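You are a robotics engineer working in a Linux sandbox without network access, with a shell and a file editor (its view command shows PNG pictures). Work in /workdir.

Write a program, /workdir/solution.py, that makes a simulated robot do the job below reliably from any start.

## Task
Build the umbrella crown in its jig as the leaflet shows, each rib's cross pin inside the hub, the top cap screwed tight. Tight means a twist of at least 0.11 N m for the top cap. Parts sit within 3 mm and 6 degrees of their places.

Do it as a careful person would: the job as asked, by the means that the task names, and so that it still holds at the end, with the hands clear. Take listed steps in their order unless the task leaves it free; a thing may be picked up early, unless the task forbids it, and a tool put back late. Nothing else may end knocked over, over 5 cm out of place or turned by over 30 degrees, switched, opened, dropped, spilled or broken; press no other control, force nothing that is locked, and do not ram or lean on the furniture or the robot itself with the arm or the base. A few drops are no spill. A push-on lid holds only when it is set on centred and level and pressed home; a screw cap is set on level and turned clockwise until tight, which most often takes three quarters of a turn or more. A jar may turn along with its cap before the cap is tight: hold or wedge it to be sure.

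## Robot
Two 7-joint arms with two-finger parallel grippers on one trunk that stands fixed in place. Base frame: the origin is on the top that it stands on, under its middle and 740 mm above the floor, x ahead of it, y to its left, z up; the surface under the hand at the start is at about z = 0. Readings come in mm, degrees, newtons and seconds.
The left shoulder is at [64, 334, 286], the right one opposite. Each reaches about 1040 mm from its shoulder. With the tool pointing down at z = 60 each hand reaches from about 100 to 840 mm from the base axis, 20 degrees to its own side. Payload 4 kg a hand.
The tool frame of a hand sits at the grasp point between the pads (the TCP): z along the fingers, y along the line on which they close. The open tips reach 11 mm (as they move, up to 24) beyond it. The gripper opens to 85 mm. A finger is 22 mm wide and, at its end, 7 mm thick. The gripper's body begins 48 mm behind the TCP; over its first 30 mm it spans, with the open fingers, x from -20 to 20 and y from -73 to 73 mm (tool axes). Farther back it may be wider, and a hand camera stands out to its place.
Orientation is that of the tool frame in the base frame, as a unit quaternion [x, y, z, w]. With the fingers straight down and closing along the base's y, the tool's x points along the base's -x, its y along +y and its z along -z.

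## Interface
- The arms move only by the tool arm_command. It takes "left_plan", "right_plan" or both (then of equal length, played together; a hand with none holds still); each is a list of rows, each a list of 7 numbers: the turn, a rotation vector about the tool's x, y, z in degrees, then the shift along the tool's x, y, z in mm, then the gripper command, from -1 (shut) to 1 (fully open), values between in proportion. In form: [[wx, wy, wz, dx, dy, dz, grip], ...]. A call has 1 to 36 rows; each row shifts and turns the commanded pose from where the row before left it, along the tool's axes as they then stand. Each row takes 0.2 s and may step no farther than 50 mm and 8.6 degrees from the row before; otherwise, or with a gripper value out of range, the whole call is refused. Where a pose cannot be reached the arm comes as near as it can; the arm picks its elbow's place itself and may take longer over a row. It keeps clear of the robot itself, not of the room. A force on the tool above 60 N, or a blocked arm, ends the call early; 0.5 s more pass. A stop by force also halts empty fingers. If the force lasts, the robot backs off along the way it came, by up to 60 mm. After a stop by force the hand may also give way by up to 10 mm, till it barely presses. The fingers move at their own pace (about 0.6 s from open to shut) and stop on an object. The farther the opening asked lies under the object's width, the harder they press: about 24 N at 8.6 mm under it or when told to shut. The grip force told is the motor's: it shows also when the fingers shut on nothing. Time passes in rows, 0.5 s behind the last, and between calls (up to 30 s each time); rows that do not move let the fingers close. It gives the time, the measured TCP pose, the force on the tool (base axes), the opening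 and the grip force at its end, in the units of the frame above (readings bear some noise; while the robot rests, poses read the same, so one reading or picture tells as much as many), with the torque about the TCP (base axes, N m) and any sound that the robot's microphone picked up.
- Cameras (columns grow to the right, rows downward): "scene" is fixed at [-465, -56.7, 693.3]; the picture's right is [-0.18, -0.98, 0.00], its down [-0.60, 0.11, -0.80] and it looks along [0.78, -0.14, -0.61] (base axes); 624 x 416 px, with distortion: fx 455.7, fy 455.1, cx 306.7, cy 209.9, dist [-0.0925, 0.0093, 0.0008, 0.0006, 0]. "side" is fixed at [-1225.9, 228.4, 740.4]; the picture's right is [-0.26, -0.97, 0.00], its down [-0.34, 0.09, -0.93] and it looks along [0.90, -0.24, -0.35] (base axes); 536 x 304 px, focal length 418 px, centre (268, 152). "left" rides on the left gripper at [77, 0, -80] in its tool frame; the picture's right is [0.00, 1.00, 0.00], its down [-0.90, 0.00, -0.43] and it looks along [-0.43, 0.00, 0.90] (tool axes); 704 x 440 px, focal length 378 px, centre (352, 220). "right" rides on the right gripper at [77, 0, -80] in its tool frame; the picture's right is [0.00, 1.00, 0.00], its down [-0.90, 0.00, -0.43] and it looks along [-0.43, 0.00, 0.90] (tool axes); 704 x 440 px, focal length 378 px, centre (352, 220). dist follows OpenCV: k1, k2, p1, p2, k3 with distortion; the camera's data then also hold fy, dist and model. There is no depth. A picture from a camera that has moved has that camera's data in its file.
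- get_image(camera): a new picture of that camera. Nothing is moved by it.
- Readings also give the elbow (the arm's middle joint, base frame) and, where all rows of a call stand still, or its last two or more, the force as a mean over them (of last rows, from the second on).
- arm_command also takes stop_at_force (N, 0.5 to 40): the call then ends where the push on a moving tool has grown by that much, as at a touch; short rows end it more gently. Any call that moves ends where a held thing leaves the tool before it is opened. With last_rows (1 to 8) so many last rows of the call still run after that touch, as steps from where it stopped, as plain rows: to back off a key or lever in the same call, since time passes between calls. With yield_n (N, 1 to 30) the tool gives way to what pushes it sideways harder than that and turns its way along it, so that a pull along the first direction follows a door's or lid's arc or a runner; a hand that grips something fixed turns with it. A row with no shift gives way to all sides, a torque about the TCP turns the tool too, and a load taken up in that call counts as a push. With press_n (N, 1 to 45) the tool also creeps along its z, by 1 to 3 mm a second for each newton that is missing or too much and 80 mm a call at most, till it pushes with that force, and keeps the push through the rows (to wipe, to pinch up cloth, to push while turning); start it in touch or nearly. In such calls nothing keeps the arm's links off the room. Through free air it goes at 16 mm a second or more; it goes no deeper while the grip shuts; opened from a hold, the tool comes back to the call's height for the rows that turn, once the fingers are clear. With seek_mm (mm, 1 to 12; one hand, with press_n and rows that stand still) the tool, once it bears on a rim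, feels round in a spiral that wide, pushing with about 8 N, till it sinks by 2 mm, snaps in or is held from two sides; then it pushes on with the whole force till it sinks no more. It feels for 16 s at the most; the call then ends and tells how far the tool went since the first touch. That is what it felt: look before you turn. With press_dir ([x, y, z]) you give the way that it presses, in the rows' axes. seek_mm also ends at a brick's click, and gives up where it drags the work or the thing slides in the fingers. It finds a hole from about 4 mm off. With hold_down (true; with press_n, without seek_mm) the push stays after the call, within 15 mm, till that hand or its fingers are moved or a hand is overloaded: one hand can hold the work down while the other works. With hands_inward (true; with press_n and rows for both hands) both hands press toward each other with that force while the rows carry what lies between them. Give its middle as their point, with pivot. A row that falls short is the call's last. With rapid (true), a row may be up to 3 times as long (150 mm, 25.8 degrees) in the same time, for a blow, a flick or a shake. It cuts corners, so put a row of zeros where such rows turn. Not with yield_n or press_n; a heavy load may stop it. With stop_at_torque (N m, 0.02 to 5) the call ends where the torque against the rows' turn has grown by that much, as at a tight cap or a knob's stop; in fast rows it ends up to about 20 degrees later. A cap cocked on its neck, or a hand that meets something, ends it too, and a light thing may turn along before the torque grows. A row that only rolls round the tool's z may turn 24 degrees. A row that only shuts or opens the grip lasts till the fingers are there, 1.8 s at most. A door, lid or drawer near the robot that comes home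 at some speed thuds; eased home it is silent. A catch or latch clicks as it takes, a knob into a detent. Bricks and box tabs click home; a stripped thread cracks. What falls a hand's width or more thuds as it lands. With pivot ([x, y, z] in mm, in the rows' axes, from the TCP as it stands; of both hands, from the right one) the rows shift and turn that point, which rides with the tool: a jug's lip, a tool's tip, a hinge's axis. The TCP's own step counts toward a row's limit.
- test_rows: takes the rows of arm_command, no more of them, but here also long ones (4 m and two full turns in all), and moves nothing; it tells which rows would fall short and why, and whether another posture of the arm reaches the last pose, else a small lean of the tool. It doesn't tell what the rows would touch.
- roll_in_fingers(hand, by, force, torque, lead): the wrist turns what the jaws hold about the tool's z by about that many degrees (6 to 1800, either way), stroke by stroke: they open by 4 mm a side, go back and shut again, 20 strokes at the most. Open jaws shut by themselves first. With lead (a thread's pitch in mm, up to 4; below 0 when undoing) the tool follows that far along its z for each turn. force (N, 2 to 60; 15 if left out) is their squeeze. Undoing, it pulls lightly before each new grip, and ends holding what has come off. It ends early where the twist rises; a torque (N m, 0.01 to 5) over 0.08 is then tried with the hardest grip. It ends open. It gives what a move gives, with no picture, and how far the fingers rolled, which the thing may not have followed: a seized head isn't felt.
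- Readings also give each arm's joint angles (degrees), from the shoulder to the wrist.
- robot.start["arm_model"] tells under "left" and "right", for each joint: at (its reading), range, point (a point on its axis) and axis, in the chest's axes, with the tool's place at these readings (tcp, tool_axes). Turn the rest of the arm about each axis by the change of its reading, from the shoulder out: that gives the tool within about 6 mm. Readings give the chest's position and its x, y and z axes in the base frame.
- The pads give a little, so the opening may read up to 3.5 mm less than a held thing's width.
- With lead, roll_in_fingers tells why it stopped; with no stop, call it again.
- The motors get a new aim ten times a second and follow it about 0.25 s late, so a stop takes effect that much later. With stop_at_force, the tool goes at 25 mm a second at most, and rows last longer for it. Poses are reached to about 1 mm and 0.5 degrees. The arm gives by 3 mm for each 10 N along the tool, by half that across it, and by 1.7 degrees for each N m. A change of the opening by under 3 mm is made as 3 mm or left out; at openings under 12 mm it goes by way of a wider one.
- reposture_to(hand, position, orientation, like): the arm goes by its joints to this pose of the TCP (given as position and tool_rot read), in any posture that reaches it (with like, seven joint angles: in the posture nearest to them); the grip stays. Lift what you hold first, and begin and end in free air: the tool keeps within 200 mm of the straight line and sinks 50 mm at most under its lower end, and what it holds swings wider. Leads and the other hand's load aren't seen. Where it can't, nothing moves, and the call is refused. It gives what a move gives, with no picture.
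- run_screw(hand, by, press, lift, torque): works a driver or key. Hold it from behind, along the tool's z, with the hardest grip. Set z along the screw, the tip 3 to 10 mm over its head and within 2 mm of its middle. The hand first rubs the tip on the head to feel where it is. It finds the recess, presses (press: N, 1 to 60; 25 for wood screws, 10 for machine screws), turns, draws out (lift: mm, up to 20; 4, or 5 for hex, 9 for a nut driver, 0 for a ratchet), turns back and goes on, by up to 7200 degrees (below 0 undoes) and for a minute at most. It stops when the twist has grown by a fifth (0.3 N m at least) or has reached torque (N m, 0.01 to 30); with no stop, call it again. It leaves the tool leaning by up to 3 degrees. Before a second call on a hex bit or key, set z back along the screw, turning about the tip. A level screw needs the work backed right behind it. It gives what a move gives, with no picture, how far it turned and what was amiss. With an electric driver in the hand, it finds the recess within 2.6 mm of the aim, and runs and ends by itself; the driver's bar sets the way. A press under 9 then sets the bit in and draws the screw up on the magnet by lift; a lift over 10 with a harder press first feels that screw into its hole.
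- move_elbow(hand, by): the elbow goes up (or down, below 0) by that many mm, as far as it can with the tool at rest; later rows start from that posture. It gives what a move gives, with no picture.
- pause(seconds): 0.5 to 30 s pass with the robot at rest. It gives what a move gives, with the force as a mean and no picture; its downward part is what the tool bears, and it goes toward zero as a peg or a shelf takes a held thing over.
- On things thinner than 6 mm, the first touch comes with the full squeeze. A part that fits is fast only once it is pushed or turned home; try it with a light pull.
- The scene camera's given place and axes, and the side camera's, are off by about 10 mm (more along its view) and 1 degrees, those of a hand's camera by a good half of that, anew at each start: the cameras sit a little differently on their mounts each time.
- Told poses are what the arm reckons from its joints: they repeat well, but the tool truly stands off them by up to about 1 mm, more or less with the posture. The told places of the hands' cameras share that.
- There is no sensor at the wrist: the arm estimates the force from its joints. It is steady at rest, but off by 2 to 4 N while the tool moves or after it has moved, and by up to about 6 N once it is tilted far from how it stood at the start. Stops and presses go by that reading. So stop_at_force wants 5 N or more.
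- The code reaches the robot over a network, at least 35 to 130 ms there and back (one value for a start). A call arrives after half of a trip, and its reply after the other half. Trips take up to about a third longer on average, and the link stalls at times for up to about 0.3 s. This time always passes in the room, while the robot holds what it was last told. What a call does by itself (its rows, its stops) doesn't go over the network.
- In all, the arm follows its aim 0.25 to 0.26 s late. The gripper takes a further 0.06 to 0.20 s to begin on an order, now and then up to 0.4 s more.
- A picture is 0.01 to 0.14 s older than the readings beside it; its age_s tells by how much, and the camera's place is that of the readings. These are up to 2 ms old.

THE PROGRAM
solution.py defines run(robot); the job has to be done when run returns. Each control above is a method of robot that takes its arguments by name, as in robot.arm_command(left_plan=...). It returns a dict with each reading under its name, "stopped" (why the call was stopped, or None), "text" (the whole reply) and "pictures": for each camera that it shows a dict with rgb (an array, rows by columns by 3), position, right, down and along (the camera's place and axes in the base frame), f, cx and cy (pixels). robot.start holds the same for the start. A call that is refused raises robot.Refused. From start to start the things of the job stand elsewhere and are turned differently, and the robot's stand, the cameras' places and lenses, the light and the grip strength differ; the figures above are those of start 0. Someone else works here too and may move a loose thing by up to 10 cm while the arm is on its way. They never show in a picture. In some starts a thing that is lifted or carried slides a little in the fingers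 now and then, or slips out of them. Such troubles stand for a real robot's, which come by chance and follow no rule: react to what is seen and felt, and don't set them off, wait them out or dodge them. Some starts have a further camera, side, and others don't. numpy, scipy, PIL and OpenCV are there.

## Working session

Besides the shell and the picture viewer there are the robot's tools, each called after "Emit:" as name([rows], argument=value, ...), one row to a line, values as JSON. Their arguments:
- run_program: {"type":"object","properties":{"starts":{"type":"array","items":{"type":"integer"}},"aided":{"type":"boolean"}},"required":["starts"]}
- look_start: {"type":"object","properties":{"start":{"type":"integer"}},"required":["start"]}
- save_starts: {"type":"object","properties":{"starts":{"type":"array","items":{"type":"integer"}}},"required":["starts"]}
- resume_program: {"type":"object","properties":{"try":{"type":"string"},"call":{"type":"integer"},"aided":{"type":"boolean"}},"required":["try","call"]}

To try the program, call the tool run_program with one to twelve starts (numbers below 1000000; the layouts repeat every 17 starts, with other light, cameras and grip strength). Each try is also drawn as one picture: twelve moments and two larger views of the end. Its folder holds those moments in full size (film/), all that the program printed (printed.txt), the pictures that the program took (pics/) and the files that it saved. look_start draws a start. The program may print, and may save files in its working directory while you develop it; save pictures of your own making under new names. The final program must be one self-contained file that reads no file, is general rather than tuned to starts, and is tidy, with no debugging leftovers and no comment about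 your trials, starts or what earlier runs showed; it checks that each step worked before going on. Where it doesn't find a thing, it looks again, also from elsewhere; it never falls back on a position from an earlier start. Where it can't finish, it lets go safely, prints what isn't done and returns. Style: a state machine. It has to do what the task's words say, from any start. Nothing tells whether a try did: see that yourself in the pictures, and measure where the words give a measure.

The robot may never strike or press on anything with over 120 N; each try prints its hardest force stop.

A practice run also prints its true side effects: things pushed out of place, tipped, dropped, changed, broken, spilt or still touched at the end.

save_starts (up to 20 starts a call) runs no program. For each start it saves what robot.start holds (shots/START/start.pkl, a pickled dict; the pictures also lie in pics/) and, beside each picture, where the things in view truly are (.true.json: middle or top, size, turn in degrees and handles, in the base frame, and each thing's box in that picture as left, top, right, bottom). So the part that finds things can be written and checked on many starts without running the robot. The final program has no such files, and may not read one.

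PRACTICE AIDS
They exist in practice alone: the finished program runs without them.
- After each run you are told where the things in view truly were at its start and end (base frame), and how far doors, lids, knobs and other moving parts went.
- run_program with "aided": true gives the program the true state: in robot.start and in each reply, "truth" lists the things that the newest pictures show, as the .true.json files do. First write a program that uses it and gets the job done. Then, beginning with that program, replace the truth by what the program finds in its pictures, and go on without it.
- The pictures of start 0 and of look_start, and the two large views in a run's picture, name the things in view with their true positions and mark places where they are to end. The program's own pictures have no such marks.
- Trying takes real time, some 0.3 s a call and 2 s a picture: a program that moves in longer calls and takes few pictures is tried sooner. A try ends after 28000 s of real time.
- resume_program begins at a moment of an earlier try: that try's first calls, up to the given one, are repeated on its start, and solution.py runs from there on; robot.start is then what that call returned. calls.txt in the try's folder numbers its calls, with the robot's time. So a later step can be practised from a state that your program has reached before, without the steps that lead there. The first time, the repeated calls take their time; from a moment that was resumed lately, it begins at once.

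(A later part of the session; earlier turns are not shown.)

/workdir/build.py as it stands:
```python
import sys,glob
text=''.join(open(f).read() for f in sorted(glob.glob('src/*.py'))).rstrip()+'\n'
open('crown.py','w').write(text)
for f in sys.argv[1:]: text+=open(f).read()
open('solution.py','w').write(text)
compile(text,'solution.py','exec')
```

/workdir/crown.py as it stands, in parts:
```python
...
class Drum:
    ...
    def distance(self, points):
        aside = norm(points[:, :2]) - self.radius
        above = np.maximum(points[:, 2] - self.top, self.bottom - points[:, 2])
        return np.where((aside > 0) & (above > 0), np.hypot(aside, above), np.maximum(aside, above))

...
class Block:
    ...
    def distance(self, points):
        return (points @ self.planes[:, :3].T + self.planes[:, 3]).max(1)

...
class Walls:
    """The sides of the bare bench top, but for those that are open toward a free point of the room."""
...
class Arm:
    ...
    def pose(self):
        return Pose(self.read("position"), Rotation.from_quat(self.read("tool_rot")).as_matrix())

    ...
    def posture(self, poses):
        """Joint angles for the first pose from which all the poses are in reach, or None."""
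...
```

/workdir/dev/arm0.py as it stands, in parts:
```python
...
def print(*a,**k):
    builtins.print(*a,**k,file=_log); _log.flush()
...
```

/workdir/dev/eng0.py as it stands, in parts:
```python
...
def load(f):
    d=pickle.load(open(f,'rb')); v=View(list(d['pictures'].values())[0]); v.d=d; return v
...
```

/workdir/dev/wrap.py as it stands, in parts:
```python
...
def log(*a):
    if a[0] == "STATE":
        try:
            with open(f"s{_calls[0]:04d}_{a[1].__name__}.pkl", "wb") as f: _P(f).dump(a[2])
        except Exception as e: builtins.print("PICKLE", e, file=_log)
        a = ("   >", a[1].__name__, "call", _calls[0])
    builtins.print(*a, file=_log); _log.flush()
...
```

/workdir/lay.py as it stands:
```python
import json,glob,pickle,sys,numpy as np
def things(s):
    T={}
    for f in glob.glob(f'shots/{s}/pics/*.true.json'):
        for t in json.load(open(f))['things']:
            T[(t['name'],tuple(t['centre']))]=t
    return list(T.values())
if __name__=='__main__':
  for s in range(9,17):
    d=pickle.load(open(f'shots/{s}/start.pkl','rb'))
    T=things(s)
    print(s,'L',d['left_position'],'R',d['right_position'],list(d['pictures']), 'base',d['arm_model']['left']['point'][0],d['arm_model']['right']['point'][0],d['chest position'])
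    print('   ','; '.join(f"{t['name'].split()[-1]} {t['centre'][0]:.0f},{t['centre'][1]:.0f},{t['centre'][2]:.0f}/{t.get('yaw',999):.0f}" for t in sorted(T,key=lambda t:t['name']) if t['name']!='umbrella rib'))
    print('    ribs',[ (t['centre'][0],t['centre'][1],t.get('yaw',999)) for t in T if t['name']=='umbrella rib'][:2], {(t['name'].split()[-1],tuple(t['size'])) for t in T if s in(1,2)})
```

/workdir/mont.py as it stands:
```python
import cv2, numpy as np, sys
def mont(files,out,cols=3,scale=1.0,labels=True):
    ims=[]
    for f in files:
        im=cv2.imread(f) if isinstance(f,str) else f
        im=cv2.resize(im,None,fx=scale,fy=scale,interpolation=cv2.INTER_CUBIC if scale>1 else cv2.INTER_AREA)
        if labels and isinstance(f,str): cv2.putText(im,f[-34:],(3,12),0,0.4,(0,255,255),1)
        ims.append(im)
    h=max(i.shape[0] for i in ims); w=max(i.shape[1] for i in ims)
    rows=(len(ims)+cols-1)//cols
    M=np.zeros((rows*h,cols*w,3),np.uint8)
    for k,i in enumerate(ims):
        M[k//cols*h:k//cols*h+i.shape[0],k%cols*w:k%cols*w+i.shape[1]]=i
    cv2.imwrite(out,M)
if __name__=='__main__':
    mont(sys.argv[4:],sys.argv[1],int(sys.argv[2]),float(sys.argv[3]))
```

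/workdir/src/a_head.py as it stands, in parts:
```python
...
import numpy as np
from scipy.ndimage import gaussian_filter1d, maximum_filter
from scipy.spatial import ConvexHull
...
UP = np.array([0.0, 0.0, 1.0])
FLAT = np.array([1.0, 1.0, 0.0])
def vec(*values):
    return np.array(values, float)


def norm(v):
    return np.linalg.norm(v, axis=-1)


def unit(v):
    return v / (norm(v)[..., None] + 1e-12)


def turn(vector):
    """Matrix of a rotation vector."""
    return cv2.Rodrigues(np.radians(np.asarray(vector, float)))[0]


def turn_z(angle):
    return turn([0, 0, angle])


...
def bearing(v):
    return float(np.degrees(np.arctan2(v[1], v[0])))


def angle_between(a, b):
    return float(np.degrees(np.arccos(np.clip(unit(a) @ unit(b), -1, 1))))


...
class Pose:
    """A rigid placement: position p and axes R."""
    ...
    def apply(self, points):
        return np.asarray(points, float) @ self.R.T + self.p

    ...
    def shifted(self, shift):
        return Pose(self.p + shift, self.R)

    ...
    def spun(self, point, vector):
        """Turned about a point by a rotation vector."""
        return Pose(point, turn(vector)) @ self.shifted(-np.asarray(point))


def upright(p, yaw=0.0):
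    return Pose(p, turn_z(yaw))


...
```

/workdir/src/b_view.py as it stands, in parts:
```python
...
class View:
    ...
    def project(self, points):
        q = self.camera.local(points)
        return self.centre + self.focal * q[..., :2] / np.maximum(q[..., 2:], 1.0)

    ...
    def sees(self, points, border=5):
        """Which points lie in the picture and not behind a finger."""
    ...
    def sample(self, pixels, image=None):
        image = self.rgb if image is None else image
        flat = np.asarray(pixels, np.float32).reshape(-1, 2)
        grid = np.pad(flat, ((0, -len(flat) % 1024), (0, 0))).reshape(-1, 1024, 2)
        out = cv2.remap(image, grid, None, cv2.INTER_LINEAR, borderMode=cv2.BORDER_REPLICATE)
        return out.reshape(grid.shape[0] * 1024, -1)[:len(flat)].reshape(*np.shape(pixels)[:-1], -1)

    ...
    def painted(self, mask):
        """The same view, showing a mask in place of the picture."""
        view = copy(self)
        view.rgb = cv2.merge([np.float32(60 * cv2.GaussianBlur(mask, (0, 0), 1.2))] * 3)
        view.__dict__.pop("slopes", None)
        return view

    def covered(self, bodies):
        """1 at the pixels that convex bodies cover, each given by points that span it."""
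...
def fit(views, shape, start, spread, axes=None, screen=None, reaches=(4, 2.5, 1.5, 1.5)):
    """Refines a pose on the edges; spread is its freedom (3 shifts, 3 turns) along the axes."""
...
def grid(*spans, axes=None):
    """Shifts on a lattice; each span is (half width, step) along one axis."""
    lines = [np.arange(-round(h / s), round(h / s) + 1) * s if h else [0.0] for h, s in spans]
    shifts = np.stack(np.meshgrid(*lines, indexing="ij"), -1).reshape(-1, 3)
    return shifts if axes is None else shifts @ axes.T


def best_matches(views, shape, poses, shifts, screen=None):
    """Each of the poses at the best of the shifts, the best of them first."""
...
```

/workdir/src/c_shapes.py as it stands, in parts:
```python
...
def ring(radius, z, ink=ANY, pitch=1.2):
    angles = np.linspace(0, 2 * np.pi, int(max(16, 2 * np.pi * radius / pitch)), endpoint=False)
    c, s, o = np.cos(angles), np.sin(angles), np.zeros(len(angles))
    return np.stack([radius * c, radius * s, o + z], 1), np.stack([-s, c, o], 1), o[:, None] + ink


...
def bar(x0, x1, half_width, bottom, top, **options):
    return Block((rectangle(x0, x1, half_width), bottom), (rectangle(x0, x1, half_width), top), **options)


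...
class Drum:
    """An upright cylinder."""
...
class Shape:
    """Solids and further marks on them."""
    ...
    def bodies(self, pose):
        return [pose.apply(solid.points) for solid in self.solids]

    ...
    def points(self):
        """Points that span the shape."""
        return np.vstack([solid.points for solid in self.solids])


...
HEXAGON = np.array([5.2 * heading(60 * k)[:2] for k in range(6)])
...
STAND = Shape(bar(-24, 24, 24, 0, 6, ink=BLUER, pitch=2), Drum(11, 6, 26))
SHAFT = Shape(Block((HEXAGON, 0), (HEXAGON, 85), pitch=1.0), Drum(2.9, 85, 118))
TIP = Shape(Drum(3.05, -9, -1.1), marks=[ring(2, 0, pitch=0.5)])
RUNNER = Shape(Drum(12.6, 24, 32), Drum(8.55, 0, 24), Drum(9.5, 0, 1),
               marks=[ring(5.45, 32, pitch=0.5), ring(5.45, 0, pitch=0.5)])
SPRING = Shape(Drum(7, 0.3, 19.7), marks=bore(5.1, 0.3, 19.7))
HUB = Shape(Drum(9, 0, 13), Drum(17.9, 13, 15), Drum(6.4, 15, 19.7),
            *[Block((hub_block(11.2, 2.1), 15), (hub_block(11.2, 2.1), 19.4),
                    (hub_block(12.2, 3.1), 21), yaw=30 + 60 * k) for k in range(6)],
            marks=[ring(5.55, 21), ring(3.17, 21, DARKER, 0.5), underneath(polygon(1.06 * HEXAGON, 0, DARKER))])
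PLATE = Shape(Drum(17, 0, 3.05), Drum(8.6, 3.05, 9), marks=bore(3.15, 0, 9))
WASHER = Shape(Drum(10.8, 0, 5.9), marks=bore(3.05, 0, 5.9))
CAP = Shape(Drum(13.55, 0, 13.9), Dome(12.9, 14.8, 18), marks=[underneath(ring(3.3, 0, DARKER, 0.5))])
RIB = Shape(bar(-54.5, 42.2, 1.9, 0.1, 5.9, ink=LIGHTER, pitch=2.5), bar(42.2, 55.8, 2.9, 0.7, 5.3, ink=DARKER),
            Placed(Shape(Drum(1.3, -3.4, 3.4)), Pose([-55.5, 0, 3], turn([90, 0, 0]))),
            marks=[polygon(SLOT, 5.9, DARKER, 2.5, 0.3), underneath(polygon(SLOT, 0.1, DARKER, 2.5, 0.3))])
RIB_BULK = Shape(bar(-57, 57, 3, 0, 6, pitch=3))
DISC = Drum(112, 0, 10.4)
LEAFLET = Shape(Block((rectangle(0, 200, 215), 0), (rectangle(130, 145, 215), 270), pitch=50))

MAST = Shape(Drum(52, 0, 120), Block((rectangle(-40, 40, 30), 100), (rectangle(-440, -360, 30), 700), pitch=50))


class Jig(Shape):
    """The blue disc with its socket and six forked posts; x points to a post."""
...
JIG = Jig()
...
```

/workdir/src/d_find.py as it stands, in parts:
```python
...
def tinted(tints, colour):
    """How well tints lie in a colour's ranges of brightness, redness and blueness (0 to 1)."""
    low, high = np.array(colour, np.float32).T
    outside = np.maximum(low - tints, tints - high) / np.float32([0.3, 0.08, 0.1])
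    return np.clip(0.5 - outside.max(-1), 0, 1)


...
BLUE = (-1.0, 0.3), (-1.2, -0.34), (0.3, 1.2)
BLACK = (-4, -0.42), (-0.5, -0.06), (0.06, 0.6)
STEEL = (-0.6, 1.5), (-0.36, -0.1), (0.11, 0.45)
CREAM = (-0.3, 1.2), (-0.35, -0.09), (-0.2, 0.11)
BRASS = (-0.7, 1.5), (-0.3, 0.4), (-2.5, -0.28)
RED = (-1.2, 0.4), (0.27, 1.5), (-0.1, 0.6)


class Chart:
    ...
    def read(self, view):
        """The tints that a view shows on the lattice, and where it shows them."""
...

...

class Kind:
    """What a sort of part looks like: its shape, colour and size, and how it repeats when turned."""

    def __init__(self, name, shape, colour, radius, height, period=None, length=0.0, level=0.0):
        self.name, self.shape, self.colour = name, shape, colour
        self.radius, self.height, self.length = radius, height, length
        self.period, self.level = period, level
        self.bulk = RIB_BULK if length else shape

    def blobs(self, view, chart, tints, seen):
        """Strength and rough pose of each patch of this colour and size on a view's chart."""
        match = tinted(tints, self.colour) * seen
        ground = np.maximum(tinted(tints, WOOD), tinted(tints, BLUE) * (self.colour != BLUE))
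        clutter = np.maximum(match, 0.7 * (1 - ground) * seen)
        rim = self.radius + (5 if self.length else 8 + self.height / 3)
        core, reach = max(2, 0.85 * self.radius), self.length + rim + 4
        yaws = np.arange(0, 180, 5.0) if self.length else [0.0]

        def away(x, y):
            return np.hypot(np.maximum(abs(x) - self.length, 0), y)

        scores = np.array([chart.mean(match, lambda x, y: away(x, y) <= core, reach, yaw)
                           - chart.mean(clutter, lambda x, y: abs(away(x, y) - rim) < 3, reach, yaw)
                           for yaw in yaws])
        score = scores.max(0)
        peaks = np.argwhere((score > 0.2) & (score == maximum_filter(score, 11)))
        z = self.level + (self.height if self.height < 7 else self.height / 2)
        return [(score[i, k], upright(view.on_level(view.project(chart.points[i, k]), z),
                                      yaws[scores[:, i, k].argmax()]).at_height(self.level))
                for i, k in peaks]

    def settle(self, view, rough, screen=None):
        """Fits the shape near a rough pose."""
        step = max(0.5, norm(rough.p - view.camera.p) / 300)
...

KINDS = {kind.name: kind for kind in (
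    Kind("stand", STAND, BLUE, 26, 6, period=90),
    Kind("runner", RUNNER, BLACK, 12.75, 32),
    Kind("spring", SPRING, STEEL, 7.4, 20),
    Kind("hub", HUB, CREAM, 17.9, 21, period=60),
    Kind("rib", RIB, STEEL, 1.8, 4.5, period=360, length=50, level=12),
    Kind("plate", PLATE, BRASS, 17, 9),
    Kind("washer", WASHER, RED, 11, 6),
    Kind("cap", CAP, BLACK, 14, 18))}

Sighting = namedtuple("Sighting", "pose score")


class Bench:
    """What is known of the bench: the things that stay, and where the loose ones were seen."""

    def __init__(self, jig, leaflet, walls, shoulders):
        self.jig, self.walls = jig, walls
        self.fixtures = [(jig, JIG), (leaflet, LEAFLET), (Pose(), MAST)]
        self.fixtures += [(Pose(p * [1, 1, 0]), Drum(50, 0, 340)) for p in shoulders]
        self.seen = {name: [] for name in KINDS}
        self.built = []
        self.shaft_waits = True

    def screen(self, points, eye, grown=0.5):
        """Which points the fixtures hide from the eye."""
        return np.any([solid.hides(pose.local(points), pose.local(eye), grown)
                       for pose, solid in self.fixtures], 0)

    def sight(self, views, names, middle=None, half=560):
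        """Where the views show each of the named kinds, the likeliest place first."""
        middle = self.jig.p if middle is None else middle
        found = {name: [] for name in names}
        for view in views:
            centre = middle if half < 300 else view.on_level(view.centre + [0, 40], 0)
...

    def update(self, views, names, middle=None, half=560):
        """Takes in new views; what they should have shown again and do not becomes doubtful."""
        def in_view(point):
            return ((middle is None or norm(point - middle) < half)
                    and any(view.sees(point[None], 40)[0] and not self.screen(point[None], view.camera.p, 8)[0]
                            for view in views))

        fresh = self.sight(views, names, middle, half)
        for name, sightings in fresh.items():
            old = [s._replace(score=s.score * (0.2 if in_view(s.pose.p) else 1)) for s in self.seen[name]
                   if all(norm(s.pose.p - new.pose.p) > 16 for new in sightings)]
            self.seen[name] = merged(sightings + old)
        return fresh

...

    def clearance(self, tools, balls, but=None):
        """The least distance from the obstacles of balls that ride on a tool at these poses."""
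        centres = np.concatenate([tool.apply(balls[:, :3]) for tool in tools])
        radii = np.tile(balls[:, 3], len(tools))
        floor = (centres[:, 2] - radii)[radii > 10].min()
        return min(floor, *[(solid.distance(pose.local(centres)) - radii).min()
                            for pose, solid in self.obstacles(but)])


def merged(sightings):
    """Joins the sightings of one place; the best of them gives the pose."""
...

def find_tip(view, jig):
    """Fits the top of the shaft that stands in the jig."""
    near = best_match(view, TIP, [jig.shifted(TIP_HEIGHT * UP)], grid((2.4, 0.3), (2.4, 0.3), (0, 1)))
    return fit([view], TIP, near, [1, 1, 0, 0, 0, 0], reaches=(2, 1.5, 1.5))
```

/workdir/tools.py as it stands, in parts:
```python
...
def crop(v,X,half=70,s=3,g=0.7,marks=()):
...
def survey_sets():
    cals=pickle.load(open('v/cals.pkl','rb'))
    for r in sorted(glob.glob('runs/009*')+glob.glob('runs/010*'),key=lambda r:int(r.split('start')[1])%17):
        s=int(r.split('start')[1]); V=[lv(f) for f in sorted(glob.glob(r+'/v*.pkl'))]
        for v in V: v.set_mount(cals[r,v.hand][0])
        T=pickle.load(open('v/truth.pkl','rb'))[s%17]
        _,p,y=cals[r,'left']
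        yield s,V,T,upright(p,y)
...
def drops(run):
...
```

```bash
cd /workdir && python3 - <<'E'
import cv2,numpy as np
P='runs/022_start6/pics/'
ims=[cv2.resize(cv2.imread(P+f),(624,416)) for f in ('038_scene.png','039_left.png','040_right.png','000_side.png')]
cv2.imwrite('v/a.png',np.vstack([np.hstack(ims[:2]),np.hstack(ims[2:])]))
E
cat > t1.py <<'E'
from tools import *
for s,V,T,jig in survey_sets():
    st=pickle.load(open(f'shots/{s%17}/start.pkl','rb'))
    w=Walls(V,jig,[vec(60,330,286),vec(60,-330,286)],np.array(st['pictures']['scene']['position']))
    far=[(round(bearing(x)),round(-x[2])) for x in w.sides]
    print(s%17,jig.p[:2].round(),'shoulders',w.distance(np.array([[60,330,0],[60,-330,0.]])).round(),'d(350,y)',w.distance(np.array([[350,y,0.] for y in (-350,-250,0,350)])).round(),'d(200,y)',w.distance(np.array([[200,y,0.] for y in (-350,350)])).round())
E
python3 t1.py
```

```text
0 [ 335. -152.] shoulders [217. 492.] d(350,y) [446. 474. 295.  45.] d(200,y) [472. 150.]
1 [281. 106.] shoulders [165. 112.] d(350,y) [141. 241. 341. 341.] d(200,y) [143. 305.]
2 [ 337. -151.] shoulders [240.  99.] d(350,y) [276. 351. 294.  46.] d(200,y) [177. 152.]
3 [228. 155.] shoulders [337. 105.] d(350,y) [ 85. 185. 288. 288.] d(200,y) [ 85. 422.]
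4 [332. 103.] shoulders [228. 157.] d(350,y) [137. 237. 392. 392.] d(200,y) [137. 368.]
5 [279. 105.] shoulders [161. 135.] d(350,y) [135. 235. 339. 339.] d(200,y) [135. 301.]
6 [329. 156.] shoulders [357.  98.] d(350,y) [ 92. 192. 389. 389.] d(200,y) [ 94. 458.]
7 [279. 106.] shoulders [190. 141.] d(350,y) [143. 243. 339. 339.] d(200,y) [144. 327.]
8 [280. 154.] shoulders [359.  98.] d(350,y) [ 86. 186. 340. 340.] d(200,y) [ 86. 466.]
10 [280. 104.] shoulders [208. 146.] d(350,y) [143. 243. 340. 340.] d(200,y) [146. 343.]
11 [229. 156.] shoulders [321. 114.] d(350,y) [ 94. 194. 289. 289.] d(200,y) [ 94. 437.]
12 [331. 104.] shoulders [229. 101.] d(350,y) [143. 243. 391. 391.] d(200,y) [145. 369.]
13 [330. 104.] shoulders [287. 156.] d(350,y) [136. 236. 390. 390.] d(200,y) [136. 396.]
14 [330. 156.] shoulders [465.  98.] d(350,y) [ 84. 184. 390. 390.] d(200,y) [ 84. 540.]
```

View /workdir/v/a.png

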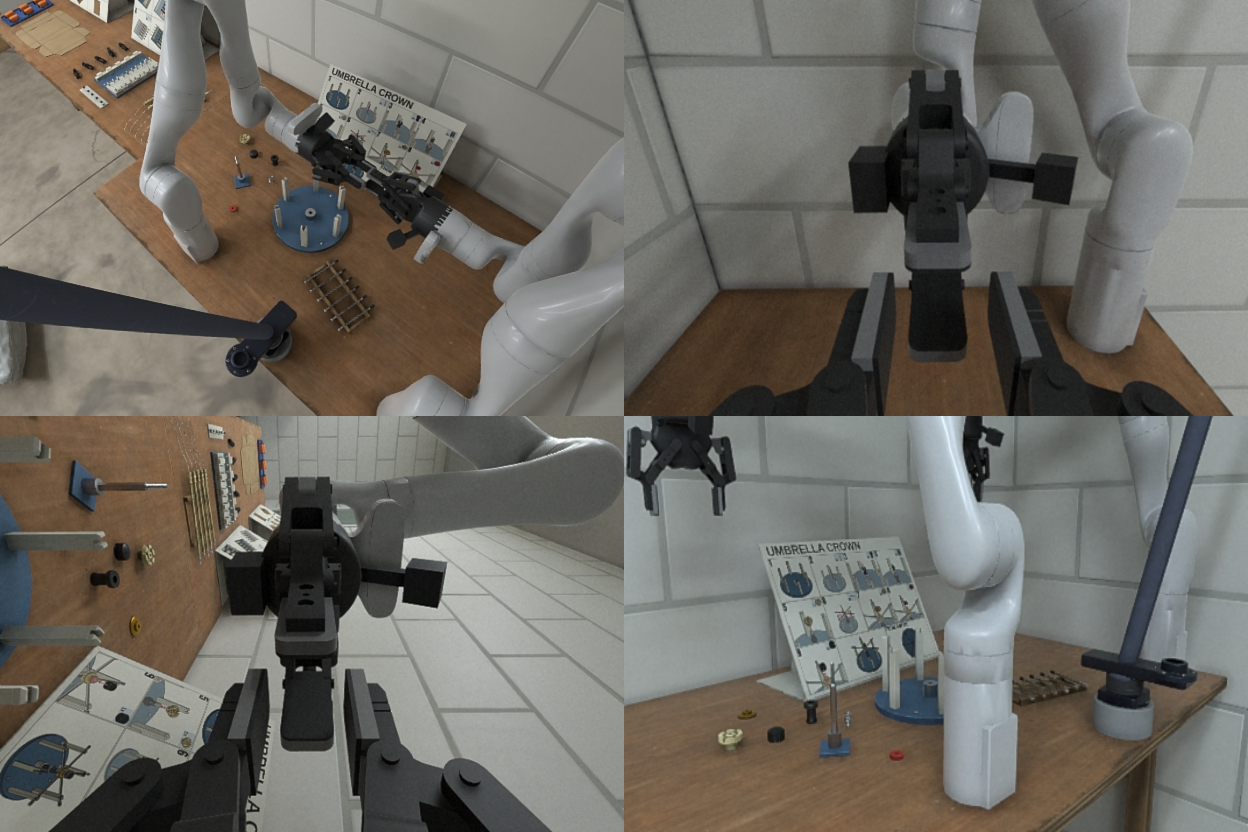

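```bash
cd /workdir
python3 - <<'E'
p='src/d_find.py'; s=open(p).read()
s=s.replace('''RED = (-1.2, 0.4), (0.27, 1.5), (-0.1, 0.6)
''','''RED = (-1.2, 0.4), (0.27, 1.5), (-0.1, 0.6)
GREY = (-4, 1.5), (-0.43, -0.08), (0.08, 0.55)
''')
old=s[s.index('class Kind:'):s.index('    def blobs(')]
new='''class Kind:
    """What a sort of part looks like: its shape, colour and size, and how it repeats when turned.

    A rod has a half length. level is the height at which the part is laid out, and a two-sided
    part is the same when it is turned over.
    """

    def __init__(self, name, shape, colour, radius, height, period=None, length=0.0, level=0.0,
                 two_sided=False):
        self.name, self.shape, self.colour = name, shape, colour
        self.radius, self.height, self.length = radius, height, length
        self.period, self.level = period, level
        self.bulk = RIB_BULK if shape is RIB else shape
        self.middle = height / 2 * UP
        self.sides = [Pose(), Pose(height * UP, turn([180, 0, 0]))][:1 + two_sided]

    def axis(self, pose):
        """The direction of the long axis of a rib, or of the axis of another part."""
        return pose.R[:, 0 if self.shape is RIB else 2]

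    def span(self, pose):
        """The heights of the lowest and the highest point."""
        heights = pose.apply(self.bulk.points)[:, 2]
        return heights.min(), heights.max()

'''
s=s.replace(old,new)
old=s[s.index('KINDS = {kind.name'):s.index('    def screen(self')]
new='''KINDS = {kind.name: kind for kind in (
    Kind("stand", STAND, BLUE, 26, 6, period=90),
    Kind("shaft", SHAFT, STEEL, 4.8, 118, period=60, length=50),
    Kind("runner", RUNNER, BLACK, 12.75, 32),
    Kind("spring", SPRING, STEEL, 7.4, 20, two_sided=True),
    Kind("hub", HUB, CREAM, 17.9, 21, period=60),
    Kind("rib", RIB, STEEL, 1.8, 6, period=360, length=50, level=12, two_sided=True),
    Kind("plate", PLATE, BRASS, 17, 9),
    Kind("washer", WASHER, RED, 11, 6, two_sided=True),
    Kind("cap", CAP, BLACK, 14, 18))}

# A stray is a part that was not found by the way in which such parts are laid out.
Sighting = namedtuple("Sighting", "pose score stray", defaults=[False])


class Bench:
    """What is known of the bench: the things that stay, and where the loose ones were seen."""

    def __init__(self, jig, leaflet, walls, shoulders):
        self.jig, self.leaflet, self.walls = jig, leaflet, walls
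        self.fixtures = [(jig, JIG), (Pose(), MAST)] + [(Pose(p * FLAT), ARM_BASE) for p in shoulders]
        self.fixtures += [(leaflet, LEAFLET)] if leaflet else []
        self.seen = {name: [] for name in KINDS}
        self.loose = {name: 6 if name == "rib" else 1 for name in KINDS}
        self.built = []

    def likely(self, name):
        """The best sightings of a kind, as many as there are loose parts of it."""
        return self.seen[name][:self.loose[name]]

    def floor(self, point):
        return Jig.FLOOR if norm((point - self.jig.p)[:2]) < Jig.RADIUS else 0.0

'''
s=s.replace(old,new)
old=s[s.index('    def update(self'):s.index('    def clearance(self')]
new='''    def update(self, views, middle=None, half=560):
        """Takes in new views; what they should have shown again and do not becomes doubtful."""
        def in_view(point):
            return ((middle is None or norm(point - middle) < half)
                    and any(view.sees(point[None], 40)[0] and not self.screen(point[None], view.camera.p, 8)[0]
                            for view in views))

        strays = [s.pose.apply(KINDS[name].bulk.points) for name in KINDS for s in self.seen[name] if s.stray]
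        names = [name for name in KINDS if name != "shaft" and self.loose[name] > sum(s.stray for s in self.seen[name])]
        fresh = self.sight(views, names, middle, half)
        for name, sightings in fresh.items():
            sightings[:] = [s for s in sightings if all(norm((points - s.pose.p)[:, :2]).min() > 12 for points in strays)]
            old = [s._replace(score=s.score * (0.2 if in_view(s.pose.p) and not s.stray else 1))
                   for s in self.seen[name] if s.stray or all(norm(s.pose.p - new.pose.p) > 16 for new in sightings)]
            self.seen[name] = merged(sightings + old)
        return fresh

    def add_stray(self, name, pose):
        self.seen[name].insert(0, Sighting(pose, 10.0, True))

    def forget(self, name, place):
        self.seen[name] = [s for s in self.seen[name] if norm(s.pose.p - place) > 12]

    def things(self):
        """Name, pose and shape of each loose thing."""
        return [(name, s.pose, KINDS[name].bulk) for name in KINDS for s in self.likely(name)]

    def obstacles(self, but=None):
        """The solids that a hand has to keep off, but for the part at the place but."""
        return (self.fixtures + self.built + [(self.jig, DISC), (Pose(), self.walls)]
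                + [(pose, shape) for name, pose, shape in self.things()
                   if but is None or name == "stand" or norm(pose.p - but) > 12])

    def known_bodies(self):
        """Convex bodies that span all the things whose place is known."""
        solids = self.fixtures + self.built + [thing[1:] for thing in self.things()]
        solids += [(self.leaflet, LEAFLET_FOOT)] if self.leaflet else []
        rim = self.jig.apply(ring(Jig.RADIUS, 0, pitch=12)[0])
        return ([body for pose, shape in solids for body in shape.bodies(pose)]
                + [np.array([a, b, a + Jig.FLOOR * UP, b + Jig.FLOOR * UP]) for a, b in zip(rim, np.roll(rim, 1, 0))])

'''
s=s.replace(old,new)
s=s.replace("floor = (centres[:, 2] - radii)[radii > 10].min()","floor = (centres[:, 2] - radii)[radii > 10].min(initial=99)")
s=s[:s.index('def find_tip(')]
s+='''# ---------------------------------------------------------------- finding a part however it lies


class Space:
    """How likely each cell of a block of space holds something of a kind's colour, by all views."""

    HALF, CELL, TOP = 160.0, 2.0, 146.0

    def __init__(self, views, kind, known, middle):
        line = np.arange(-self.HALF, self.HALF + 0.1, self.CELL)
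        self.points = np.stack(np.meshgrid(middle[0] + line, middle[1] + line, np.arange(1, self.TOP, self.CELL),
                                           indexing="ij"), -1).astype(np.float32)
        colour = GREY if kind.colour in (STEEL, BLACK) else kind.colour
        mend = cv2.getStructuringElement(cv2.MORPH_ELLIPSE, (1, 1) if kind.length else (13, 13))
        self.masks, votes, voters = [], 0, 0.7
        for view in views:
            free = view.clear * (1 - cv2.dilate(view.covered(known), np.ones((5, 5))))
            hit = cv2.morphologyEx(tinted(view.tints, colour), cv2.MORPH_CLOSE, mend)
            self.masks.append((view, hit, free))
            image = np.dstack([free * (2.5 * hit - 1.5), free]).astype(np.float32)
            seen = view.sample(view.project(self.points), np.pad(image[1:-1, 1:-1], ((1, 1), (1, 1), (0, 0))))
            votes, voters = votes + seen[..., 0], voters + seen[..., 1]
        self.filled = np.maximum(votes / voters, 0)

    def at(self, points):
        return map_coordinates(self.filled, np.moveaxis((points - self.points[0, 0, 0]) / self.CELL, -1, 0), order=1)

    def agreement(self, shape, pose):
        """How well the shape's outline and the patches of the colour cover each other (0 to 1)."""
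        both, either = 0, 200
        for view, hit, free in self.masks:
            inside = view.covered(shape.bodies(pose))
            both += (inside * hit * free).sum()
            either += (np.maximum(inside, hit * cv2.dilate(inside, np.ones((11, 11)))) * free).sum()
        return both / either

    def lumps(self, radius, jig):
        """Frames in the middles of the fullest lone places about that large: low, or in the jig."""
        size = int(1.4 * radius / self.CELL) | 1
        mean = uniform_filter(self.filled, size, mode="constant")
        score = mean - uniform_filter(mean, (3 * size, 3 * size, 1), mode="constant")
        score *= (self.points[..., 2] < 36) | (norm(self.points[..., :2] - jig.p[:2]) < Jig.RADIUS)
        found, least = [], max(0.1, 0.4 * score.max())
        while len(found) < 4 and score.max() > least:
            found.append(Pose(self.points.reshape(-1, 3)[score.argmax()]))
            score[(np.abs(self.points - found[-1].p) < [2 * radius, 2 * radius, 40]).all(-1)] = 0
        return found

    def rods(self, radius):
        """Frames in the middles of the likeliest thin rods as long as a rib, x along them."""
        cloud, weights = self.points[self.filled > 0.4], self.filled[self.filled > 0.4]
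        found, chance = [], np.random.default_rng(0)
        while len(cloud) > 30 and len(found) < 6:
            a, b = cloud[chance.integers(len(cloud), size=(2, 4000))]
            keep = (norm(b - a) > 25) & (norm(b - a) < 115)
            if not keep.any():
                break
            middles, ways = (a + b)[keep] / 2, unit(b - a)[keep]
            sides = unit(np.cross(UP + [1e-3, 0, 0], ways))
            lines = middles[:, None] + np.arange(-104, 105, 2.0)[:, None] * ways[:, None]
            beside = np.minimum(*[self.at(lines + sign * (radius + 5) * sides[:, None]) for sign in (1, -1)])
            score = uniform_filter(np.maximum(self.at(lines) - beside, 0), (1, 57), mode="constant")
            i, k = np.unravel_index(score.argmax(), score.shape)
            if score[i, k] < 0.15:
                break
            frame = Pose(lines[i, k], np.stack([ways[i], sides[i], np.cross(ways[i], sides[i])], 1))
            for _ in range(3):
                local = frame.local(cloud)
                near = (np.abs(local) < [60, radius + 2.5, 3 * radius + 5]).all(1)
                if near.sum() > 8:
                    (dy, dz), (y, z) = np.polyfit(local[near, 0], local[near, 1:], 1, w=weights[near])
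                    frame = frame @ Pose([0, y, z], turn(np.degrees([0, -dz, dy])))
            found.append(frame)
            cloud, weights = cloud[~near], weights[~near]
        return found


def attitudes(kind):
    """The ways in which a part may be turned in the frame of a lump or a rod."""
    if kind.length:
        rolls = [turn([0, 90, 0]) @ turn_z(30)] if kind.name == "shaft" else [np.eye(3), turn([90, 0, 0])]
        return [turn_z(end + yaw) @ turn([0, pitch, 0]) @ roll
                for end, yaw, pitch, roll in product((0, 180), (-1.2, 0, 1.2), (-3, 0, 3), rolls)]
    tilts = [(0, 360), (20, 45), (42, 30), (64, 20), (85, 15)]
    tilts += [(180 - tilt, step) for tilt, step in tilts[:-1] if len(kind.sides) == 1]
    return [turn_z(yaw) @ turn([0, tilt, 0]) @ turn_z(spin) for tilt, step in tilts for yaw in range(0, 360, step)
            for spin in range(0, kind.period if kind.period and step == 360 else 1, 15)]
'''
open(p,'w').write(s)
p='src/a_head.py'; s=open(p).read()
s=s.replace("import gaussian_filter1d, maximum_filter","import gaussian_filter1d, map_coordinates, maximum_filter, uniform_filter")
open(p,'w').write(s)
p='src/c_shapes.py'; s=open(p).read()
s=s.replace('''TIP = Shape(Drum(3.05, -9, -1.1), marks=[ring(2, 0, pitch=0.5)])
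''','')
s=s.replace('''pitch=50))

MAST =''','''pitch=50))
LEAFLET_FOOT = Shape(bar(-15, 200, 232, 0, 40, pitch=50))
ARM_BASE = Shape(Drum(50, 0, 340))
MAST =''')
open(p,'w').write(s)
E
python3 build.py; python3 - <<'E'
import sys; sys.path.insert(0,'/workdir')
from tools import *
print(HEXAGON)
for s in (6,13,14,15):
    for i,d in enumerate(drops(f'runs/021_start{s}')):
        name=d['tag'].split()[-1]
        T=[t for t in d['truth'] if t['name'].endswith(name)]
        if name=='rib': T=[t for t in T if t['foot_top_z']!=[11,18] or t.get('tilt')]
        if i<4 or i>9 or i in (4,5): print(s,i,d['tag'],[(int(norm((t['centre']-d['place'])[:2])),t.get('tilt'),t['foot_top_z']) for t in T][:3],end=' | ')
    print()
E
```

```text
[[ 5.2  0. ]
 [ 2.6  4.5]
 [-2.6  4.5]
 [-5.2  0. ]
 [-2.6 -4.5]
 [ 2.6 -4.5]]
6 0 shaft [(54, 90, [12.0, 21.0])] | 6 1 runner [(172, 82, [-7.0, 29.0])] | 6 2 spring [(24, 0, [12.0, 32.0])] | 6 3 hub [(93, 0, [12.0, 33.0])] | 6 4 rib [(14, 96, [0.0, 28.0])] | 6 5 rib [(19, 0, [11.0, 19.0]), (148, 96, [0.0, 28.0])] | 6 10 plate [(22, 0, [0.0, 9.0])] | 6 11 washer [(5, 180, [0.0, 6.0])] | 6 12 cap [(23, 0, [0.0, 18.0])] | 
13 0 shaft [(53, 90, [10.0, 23.0])] | 13 1 runner [(22, 0, [0.0, 32.0])] | 13 2 hub [(88, 59, [-10.0, 38.0])] | 13 3 rib [(27, 0, [11.0, 19.0])] | 13 4 rib [(42, 89, [10.0, 19.0]), (66, 0, [11.0, 19.0])] | 13 5 rib [(47, 89, [10.0, 19.0]), (118, 0, [11.0, 19.0]), (18, 90, [0.0, 7.0])] | 13 10 washer [(21, 0, [12.0, 18.0])] | 
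14 0 shaft [(67, 85, [0.0, 20.0])] | 14 1 runner [(61, 82, [-7.0, 29.0])] | 14 2 spring [(38, 90, [-3.0, 16.0])] | 14 3 hub [(335, 0, [0.0, 21.0])] | 14 4 rib [(26, 172, [-1.0, 20.0])] | 14 5 rib [(34, 172, [-1.0, 20.0]), (64, 0, [-1.0, 7.0])] | 14 10 cap [(194, 0, [0.0, 18.0])] | 
15 0 runner [(70, 82, [-7.0, 29.0])] | 15 1 spring [(30, 0, [12.0, 32.0])] | 15 2 hub [(33, 0, [12.0, 33.0])] | 15 3 rib [(9, 0, [11.0, 19.0])] | 15 4 slip rib [(210, 0, [11.0, 19.0])] | 15 5 rib [(126, 0, [-1.0, 7.0]), (18, 0, [11.0, 19.0])] | 15 10 washer [(14, 146, [-2.0, 19.0])] | 15 11 cap [(26, 0, [0.0, 18.0])] | 
```

```bash
cd /workdir && python3 - <<'E'
p='src/d_find.py'; s=open(p).read()
s=s.replace('''    def span(self, pose):
        """The heights of the lowest and the highest point."""
        heights = pose.apply(self.bulk.points)[:, 2]
        return heights.min(), heights.max()
''','''    def span(self, pose):
        """The heights of the lowest and the highest point."""
        heights = pose.apply(self.shape.points)[:, 2]
        return heights.min(), heights.max()

    @cached_property
    def facets(self):
        return ConvexHull(self.shape.points - self.middle).equations

    def at_rest(self, pose, floor):
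        """The pose into which the part would topple from this one on a floor."""
        normals = self.facets[:, :3] @ pose.R.T
        down = normals[np.argmin(-self.facets[:, 3] / np.maximum(-normals[:, 2], 0.01) ** 0.3
                                 + 99 * (normals[:, 2] > -0.75))]
        pose = pose.spun(pose.apply(self.middle), unit(np.cross(down, -UP)) * angle_between(down, -UP))
        return pose.shifted((floor - self.span(pose)[0]) * UP)
''')
s+='''

Find = namedtuple("Find", "pose support agreement merit")


def locate(views, kind, bench, middle):
    """The places, unknown so far, at which several views show a part of a kind; the best first."""
    space, shape = Space(views, kind, bench.known_bodies(), middle), kind.shape
    if shape is SPRING:
        views, shape = [view.painted(hit) for view, hit, _ in space.masks], Shape(Drum(7.3, 0, 20))

    def trials(poses, shifts, spread, bonus):
        matches = best_matches(views, shape, poses, shifts, bench.screen)
        for way_up in (-1, 0, 1):
            for pose in [p for p in matches if round(p.R[2, 2]) == way_up][:2]:
                found = fit(views, shape, pose, spread, screen=bench.screen, reaches=(4, 3, 2, 1.5, 1.5))
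                agreement = space.agreement(kind.shape, found.pose)
                sunk = max(0, -1.5 - kind.span(found.pose)[0])
                merit = found.support + agreement + 0.2 * np.log(found.count + 1) - 0.1 * sunk + bonus
                yield Find(found.pose, found.support, agreement, merit)

    finds = []
    for seed in space.rods(kind.radius) if kind.length else space.lumps(kind.radius, bench.jig):
        poses = [seed @ Pose(-R @ kind.middle, R) for R in attitudes(kind)]
        spans = ((14, 1.2), (2, 1), (4, 2)) if kind.length else ((5, 1), (5, 1), (12, 2))
        options = list(trials(poses, grid(*spans, axes=seed.R), [3, 3, 3, 8, 8, 8], 0))
        for floor in {bench.floor(seed.p), kind.level}:
            options += trials([kind.at_rest(pose, floor) for pose in poses],
                              grid(*spans[:2], (0, 1), axes=turn_z(seed.yaw)), [3, 3, 0, 0, 0, 8], 0.12)
        finds += sorted(options, key=lambda find: -find.merit)[:1]
    return sorted(finds, key=lambda find: -find.support - find.agreement)
'''
open(p,'w').write(s)
E
python3 build.py; cat > loc.py <<'E'
from tools import *
import time
from multiprocessing import Pool
def one(a):
    s,i=a; d=list(drops(f'runs/021_start{s}'))[i]
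    name=d['tag'].split()[-1]; kind=KINDS[name]
    bench=Bench(upright(*d['jig']),upright(*d['leaflet']),None,[vec(64,334,286),vec(64,-334,286)])
    T0=pickle.load(open('v/truth.pkl','rb'))[s]
    for t in d['truth']:
        k=t['name'].split()[-1]
        if k in KINDS and k!=name and not t.get('tilt'):
            bench.seen[k].append(Sighting(upright([*t['centre'][:2],max(0,t['foot_top_z'][0]+(k=='rib'))],t['yaw']),1))
        elif k in KINDS and k!=name: bench.built.append((Pose(t['centre']),Shape(Drum(60 if k in('rib','shaft') else 20,-10,12))))
    t0=time.time(); out=locate(d['views'],kind,bench,d['place'])
    T=[t for t in d['truth'] if t['name'].endswith(name)]
    txt=f"{s} {i} {name} {time.time()-t0:.0f}s true "+str([(int(norm((t['centre']-d['place'])[:2])),t.get('tilt',0)) for t in T if norm(t['centre']-d['place'])<200])
    for f in out:
        c=f.pose.apply(kind.middle); t=min(T,key=lambda t:norm(t['centre']-c)) if T else None
        e=c-t['centre'] if t else c
        if f.support+f.agreement>0.85 or norm(e)<20: txt+=f'\n     s{f.support:.2f} a{f.agreement:.2f} '+(('e%s %.0f/%s'%(e.round(1),angle_between(f.pose.R[:,2],UP),t.get('tilt',0))) if norm(e)<30 else f'FALSE {c.round()}')
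    return txt
if __name__=='__main__':
    want=sys.argv[1].split(','); jobs=[]
    for s in map(int,sys.argv[2].split(',')):
        for i,f in enumerate(sorted(glob.glob(f'runs/021_start{s}/d*.pkl'))):
            name=pickle.load(open(f,'rb'))['tag'].split()[-1]
            if name in want and not (name=='rib' and i not in (4,8)): jobs.append((s,i))
    with Pool(2) as p:
        for t in p.imap(one,jobs): print(t.replace('\n    ',' |') if len(t)<200 else t)
E
export OMP_NUM_THREADS=1 OPENBLAS_NUM_THREADS=1; python3 loc.py shaft,runner,spring,hub,plate,washer,cap 6,13,14,15
```

```text
6 0 shaft 12s true [(54, 90)] | s0.65 a0.73 e[-0.2 -1.2 -0.5] 90/90 | s0.64 a0.73 e[-0.2 -1.2 -0.5] 90/90 | s0.53 a0.69 e[-0.5 -2.1 -8.2] 87/90
6 1 runner 6s true [(172, 82)] | s0.69 a0.82 e[ 1.4 -0.7  0.5] 83/82
6 2 spring 13s true [(24, 0)] | s0.38 a0.72 e[ 0.4 -0.1 -0.3] 0/0 | s0.38 a0.72 e[ 0.4 -0.1 -0.3] 0/0
6 3 hub 26s true [(93, 0)] | s0.59 a0.88 e[ 0.7 -0.2  0.5] 0/0 | s0.34 a0.81 e[ 6.6 -0.7  9. ] 104/0
6 10 plate 7s true [(22, 0)] | s0.75 a0.92 e[ 1.   0.3 -0.5] 0/0
6 11 washer 4s true [(5, 180)] | s0.94 a0.90 e[0.2 0.  0. ] 0/180
6 12 cap 7s true [(23, 0)] | s0.65 a0.84 e[0.7 0.6 0. ] 0/0
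13 0 shaft 15s true [(53, 90)] | s0.54 a0.67 e[-0.5  0.4 -0.5] 90/90 | s0.54 a0.67 e[-0.5  0.4 -0.5] 90/90 | s0.49 a0.58 e[-9.9 15.6 -0.5] 90/90
13 1 runner 8s true [(22, 0)] | s0.67 a0.79 e[ 0.3 -0.3  0. ] 0/0
13 2 hub 12s true [(88, 59)] | s0.55 a0.91 e[0.1 0.3 1.9] 58/59
13 9 plate 7s true [(79, 180)] | s0.89 a0.92 e[-0.2  0.2 -0.5] 180/180
13 10 washer 19s true [(21, 0)] | s0.91 a0.86 e[ 0.1 -0.   0. ] 0/0 | s0.91 a0.86 e[ 0.1 -0.   0. ] 0/0
14 0 shaft 17s true [(67, 85)] | s0.74 a0.62 e[-0.2 -1.8  0.1] 86/85
14 1 runner 37s true [(61, 82)] | s0.55 a0.81 e[0.4 0.5 0.5] 83/82
14 2 spring 12s true [(38, 90)] | s0.35 a0.68 e[ 0.3  0.  -0. ] 90/90
14 3 hub 1s true []
14 9 plate 16s true [(119, 180)] | s0.83 a0.89 e[ 0.9  0.7 -0.5] 180/180 | s0.36 a0.85 e[-3.3 -0.1 15.4] 119/180
14 10 cap 34s true [(194, 0)]
15 0 runner 10s true [(70, 82)] | s0.66 a0.80 e[-0.2  0.2  0.5] 83/82
15 1 spring 17s true [(30, 0)] | s0.56 a0.77 e[ 1.  -0.4 -0.3] 0/0
15 2 hub 34s true [(33, 0)] | s0.61 a0.90 e[ 0.7 -0.   0.5] 0/0 | s0.61 a0.90 e[ 0.7 -0.   0.5] 0/0
15 9 plate 3s true [(24, 0)] | s0.80 a0.84 e[ 0.3  0.1 -0.5] 0/0
15 10 washer 4s true [(14, 146)] | s0.86 a0.86 e[ 0.6 -0.4  0.9] 33/146
15 11 cap 7s true [(26, 0)] | s0.66 a0.84 e[ 0.6 -0.3  0. ] 0/0
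```

```bash
cd /workdir && export OMP_NUM_THREADS=1 OPENBLAS_NUM_THREADS=1; python3 loc.py rib 6,13,14,15 | tr '\n' ' ' | sed 's/     / | /g; s/ \([0-9]* [0-9] rib\)/\n\1/g'
```

```text
6 4 rib 24s true [(39, 0), (61, 0), (89, 0), (117, 0), (14, 96), (176, 0)] |  s0.80 a0.81 e[ 0.8 -0.7  2.1] 15/0 |  s0.80 a0.81 e[ 0.8 -0.5  2.7] 15/0 |  s0.83 a0.77 e[ 1.  -0.8  2.3] 23/0 |  s0.75 a0.77 e[ 0.6 -0.6 -0.1] 0/0 |  s0.77 a0.73 e[ 1.5 -0.9 -0.1] 0/0 |  s0.74 a0.75 e[ 3.4 -0.8  3.4] 22/0
6 8 rib 24s true [(108, 0), (79, 94), (113, 90), (40, 0), (90, 95), (86, 9)] |  s0.81 a0.77 e[ 1.7 -0.8  2.8] 19/0 |  s0.80 a0.77 e[ 1.7 -0.6  3.1] 20/0 |  s0.79 a0.77 e[ 1.2 -0.3 -0.1] 0/0 |  s0.78 a0.77 e[ 1.8 -0.9  2.6] 19/0 |  s0.58 a0.70 e[ 2.4 -2.5 -0.5] 23/0 |  s0.49 a0.77 e[-13.8   3.3   1. ] 88/94
13 4 rib 21s true [(42, 89), (66, 0)] |  s0.59 a0.81 e[-0.3 -0.4  1.2] 90/89 |  s0.59 a0.80 e[-0.3 -0.4  1.2] 90/89 |  s0.59 a0.80 e[-0.3 -0.4  1.2] 90/89 |  s0.59 a0.53 e[-12.6   4.9  -0.1] 0/0 |  s0.47 a0.51 e[-26.4   9.1  -0.1] 0/0
13 8 rib 21s true [(69, 89), (29, 0), (108, 90), (112, 9), (93, 82), (123, 175)] |  s0.62 a0.82 e[-0.4 -0.9  1.2] 90/89 |  s0.63 a0.73 e[-0.3 -0.5  0.6] 78/82 |  s0.62 a0.72 e[-0.8 -0.4  3.3] 72/90 |  s0.65 a0.67 e[-0.5 -0.4  1.3] 1/175 |  s0.57 a0.73 e[-2.2  0.6  3.8] 68/82 |  s0.58 a0.62 e[ 0.1 -1.3  1.1] 16/9
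14 4 rib 23s true [(26, 172), (107, 0), (119, 0), (136, 0), (157, 0), (180, 0)] | s0.81 a0.80 e[ 1.4  0.2 -0.2] 12/0 | s0.59 a0.69 e[12.2 24.   5.9] 0/172
14 8 rib 16s true [(63, 172), (124, 0), (111, 86), (136, 0), (37, 91), (17, 0)] | s0.62 a0.62 e[0.3 0.5 1.4] 90/91
15 4 rib 22s true [(90, 0), (60, 0), (31, 0), (8, 0), (61, 0)] |  s0.81 a0.80 e[ 0.5 -0.3 -0.1] 0/0 |  s0.79 a0.78 e[ 0.4 -0.3 -0.1] 0/0 |  s0.76 a0.78 e[-0.2 -0.3  2.6] 19/0 |  s0.75 a0.77 e[-0.1  0.2 -0.1] 0/0 |  s0.75 a0.77 e[ 1.4 -0.9 -0.1] 0/0 |  s0.71 a0.76 e[-0.2 -0.3  1.8] 14/0
15 8 rib 19s true [(32, 175), (137, 0), (149, 0), (68, 176), (27, 0), (6, 86)] |  s0.82 a0.79 e[-0.1 -0.1  1.5] 14/0 |  s0.73 a0.80 e[ 0.8 -0.5  2.2] 24/0 |  s0.65 a0.70 e[0.9 0.1 1.4] 83/86 |  s0.69 a0.63 e[-3.7 -0.8  0.8] 3/176 |  s0.68 a0.62 e[ 0.9  0.3 -0.1] 0/0 |  s0.63 a0.61 e[ 0.7  0.3 -2.1] 0/175 
```

```bash
cd /workdir && python3 - <<'E'
p='src/d_find.py'; s=open(p).read()
s=s.replace('''    def trials(poses, shifts, spread, bonus):
        matches = best_matches(views, shape, poses, shifts, bench.screen)''','''    def trials(poses, axes, spans, spread, bonus):
        matches = best_matches(views, shape, poses, grid(*spans, axes=axes), bench.screen)''')
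s=s.replace("found = fit(views, shape, pose, spread, screen=bench.screen, reaches=(4, 3, 2, 1.5, 1.5))","found = fit(views, shape, pose, spread, axes, bench.screen, (4, 3, 2, 1.5, 1.5))")
s=s.replace('''list(trials(poses, grid(*spans, axes=seed.R), [3, 3, 3, 8, 8, 8], 0))''','''list(trials(poses, seed.R, spans, [3, 3, 3, 0 if kind.length else 8, 8, 8], 0))''')
s=s.replace('''            options += trials([kind.at_rest(pose, floor) for pose in poses],
                              grid(*spans[:2], (0, 1), axes=turn_z(seed.yaw)), [3, 3, 0, 0, 0, 8], 0.12)''','''            options += trials([kind.at_rest(pose, floor) for pose in poses], turn_z(seed.yaw),
                              (*spans[:2], (0, 1)), [3, 3, 0, 0, 0, 8], 0.12)''')
open(p,'w').write(s)
E
python3 build.py; export OMP_NUM_THREADS=1 OPENBLAS_NUM_THREADS=1; python3 loc.py rib 6,13,15 | tr '\n' ' ' | sed 's/     / | /g; s/ \([0-9]* [0-9] rib\)/\n\1/g'; python3 - <<'E'
import sys; sys.path.insert(0,'/workdir')
from tools import *
d=list(drops('runs/021_start14'))[4]
t=[t for t in d['truth'] if t.get('tilt')==172][0]
cv2.imwrite('v/a.png',np.hstack([crop(v,t['centre'],110,1.5) for v in d['views']]))
E
```

```text
6 4 rib 21s true [(39, 0), (61, 0), (89, 0), (117, 0), (14, 96), (176, 0)] |  s0.75 a0.77 e[ 0.6 -0.6 -0.1] 0/0 |  s0.77 a0.73 e[ 1.5 -0.9 -0.1] 0/0 |  s0.67 a0.75 e[ 1.  -0.1  1.9] 1/0 |  s0.67 a0.74 e[ 0.8 -0.8 -0.1] 0/0 |  s0.67 a0.73 e[ 1.  -0.7 -0.1] 0/0 |  s0.62 a0.70 e[5.4 0.1 4. ] 7/0
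6 8 rib 22s true [(108, 0), (79, 94), (113, 90), (40, 0), (90, 95), (86, 9)] |  s0.79 a0.77 e[ 1.2 -0.3 -0.1] 0/0 |  s0.59 a0.72 e[ 2.1 -0.2  2. ] 1/0 |  s0.61 a0.70 e[ 2.2 -1.1 -0.1] 0/0 |  s0.57 a0.72 e[ 2.1 -0.1  2.4] 0/0 |  s0.51 a0.77 e[-13.8   3.3   1. ] 90/94 |  s0.43 a0.67 e[ 2.5 -2.1 -1.6] 13/0
13 4 rib 18s true [(42, 89), (66, 0)] |  s0.59 a0.81 e[-0.3 -0.4  1.2] 90/89 |  s0.59 a0.80 e[-0.3 -0.4  1.2] 90/89 |  s0.59 a0.80 e[-0.3 -0.4  1.2] 90/89 |  s0.59 a0.53 e[-12.6   4.9  -0.1] 0/0 |  s0.47 a0.51 e[-26.4   9.1  -0.1] 0/0
13 8 rib 22s true [(69, 89), (29, 0), (108, 90), (112, 9), (93, 82), (123, 175)] |  s0.62 a0.82 e[-0.4 -0.9  1.2] 90/89 |  s0.63 a0.73 e[-0.2 -0.5 -0.2] 90/82 |  s0.63 a0.67 e[-0.4 -0.1  1.3] 1/175 |  s0.52 a0.72 e[-2.   0.5  2. ] 90/82 |  s0.51 a0.69 e[-0.3 -1.1  0.2] 90/90 |  s0.50 a0.65 e[-0.1 -0.5  1.4] 10/9
15 4 rib 23s true [(90, 0), (60, 0), (31, 0), (8, 0), (61, 0)] |  s0.81 a0.80 e[ 0.5 -0.3 -0.1] 0/0 |  s0.79 a0.78 e[ 0.4 -0.3 -0.1] 0/0 |  s0.75 a0.77 e[-0.1  0.2 -0.1] 0/0 |  s0.75 a0.77 e[ 1.4 -0.9 -0.1] 0/0 |  s0.63 a0.69 e[-0.  -0.2 -0.2] 2/0 |  s0.64 a0.68 e[-0.2 -0.2 -0.1] 0/0
15 8 rib 18s true [(32, 175), (137, 0), (149, 0), (68, 176), (27, 0), (6, 86)] |  s0.72 a0.74 e[-0.   0.2 -0.1] 0/0 |  s0.65 a0.69 e[0.7 0.3 1.6] 90/86 |  s0.69 a0.63 e[-3.8 -0.8  0.8] 3/176 |  s0.68 a0.62 e[ 0.9  0.3 -0.1] 0/0 |  s0.62 a0.68 e[ 0.7 -0.5 -0.1] 0/0 |  s0.63 a0.61 e[ 0.7  0.3 -2.1] 0/175 
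```

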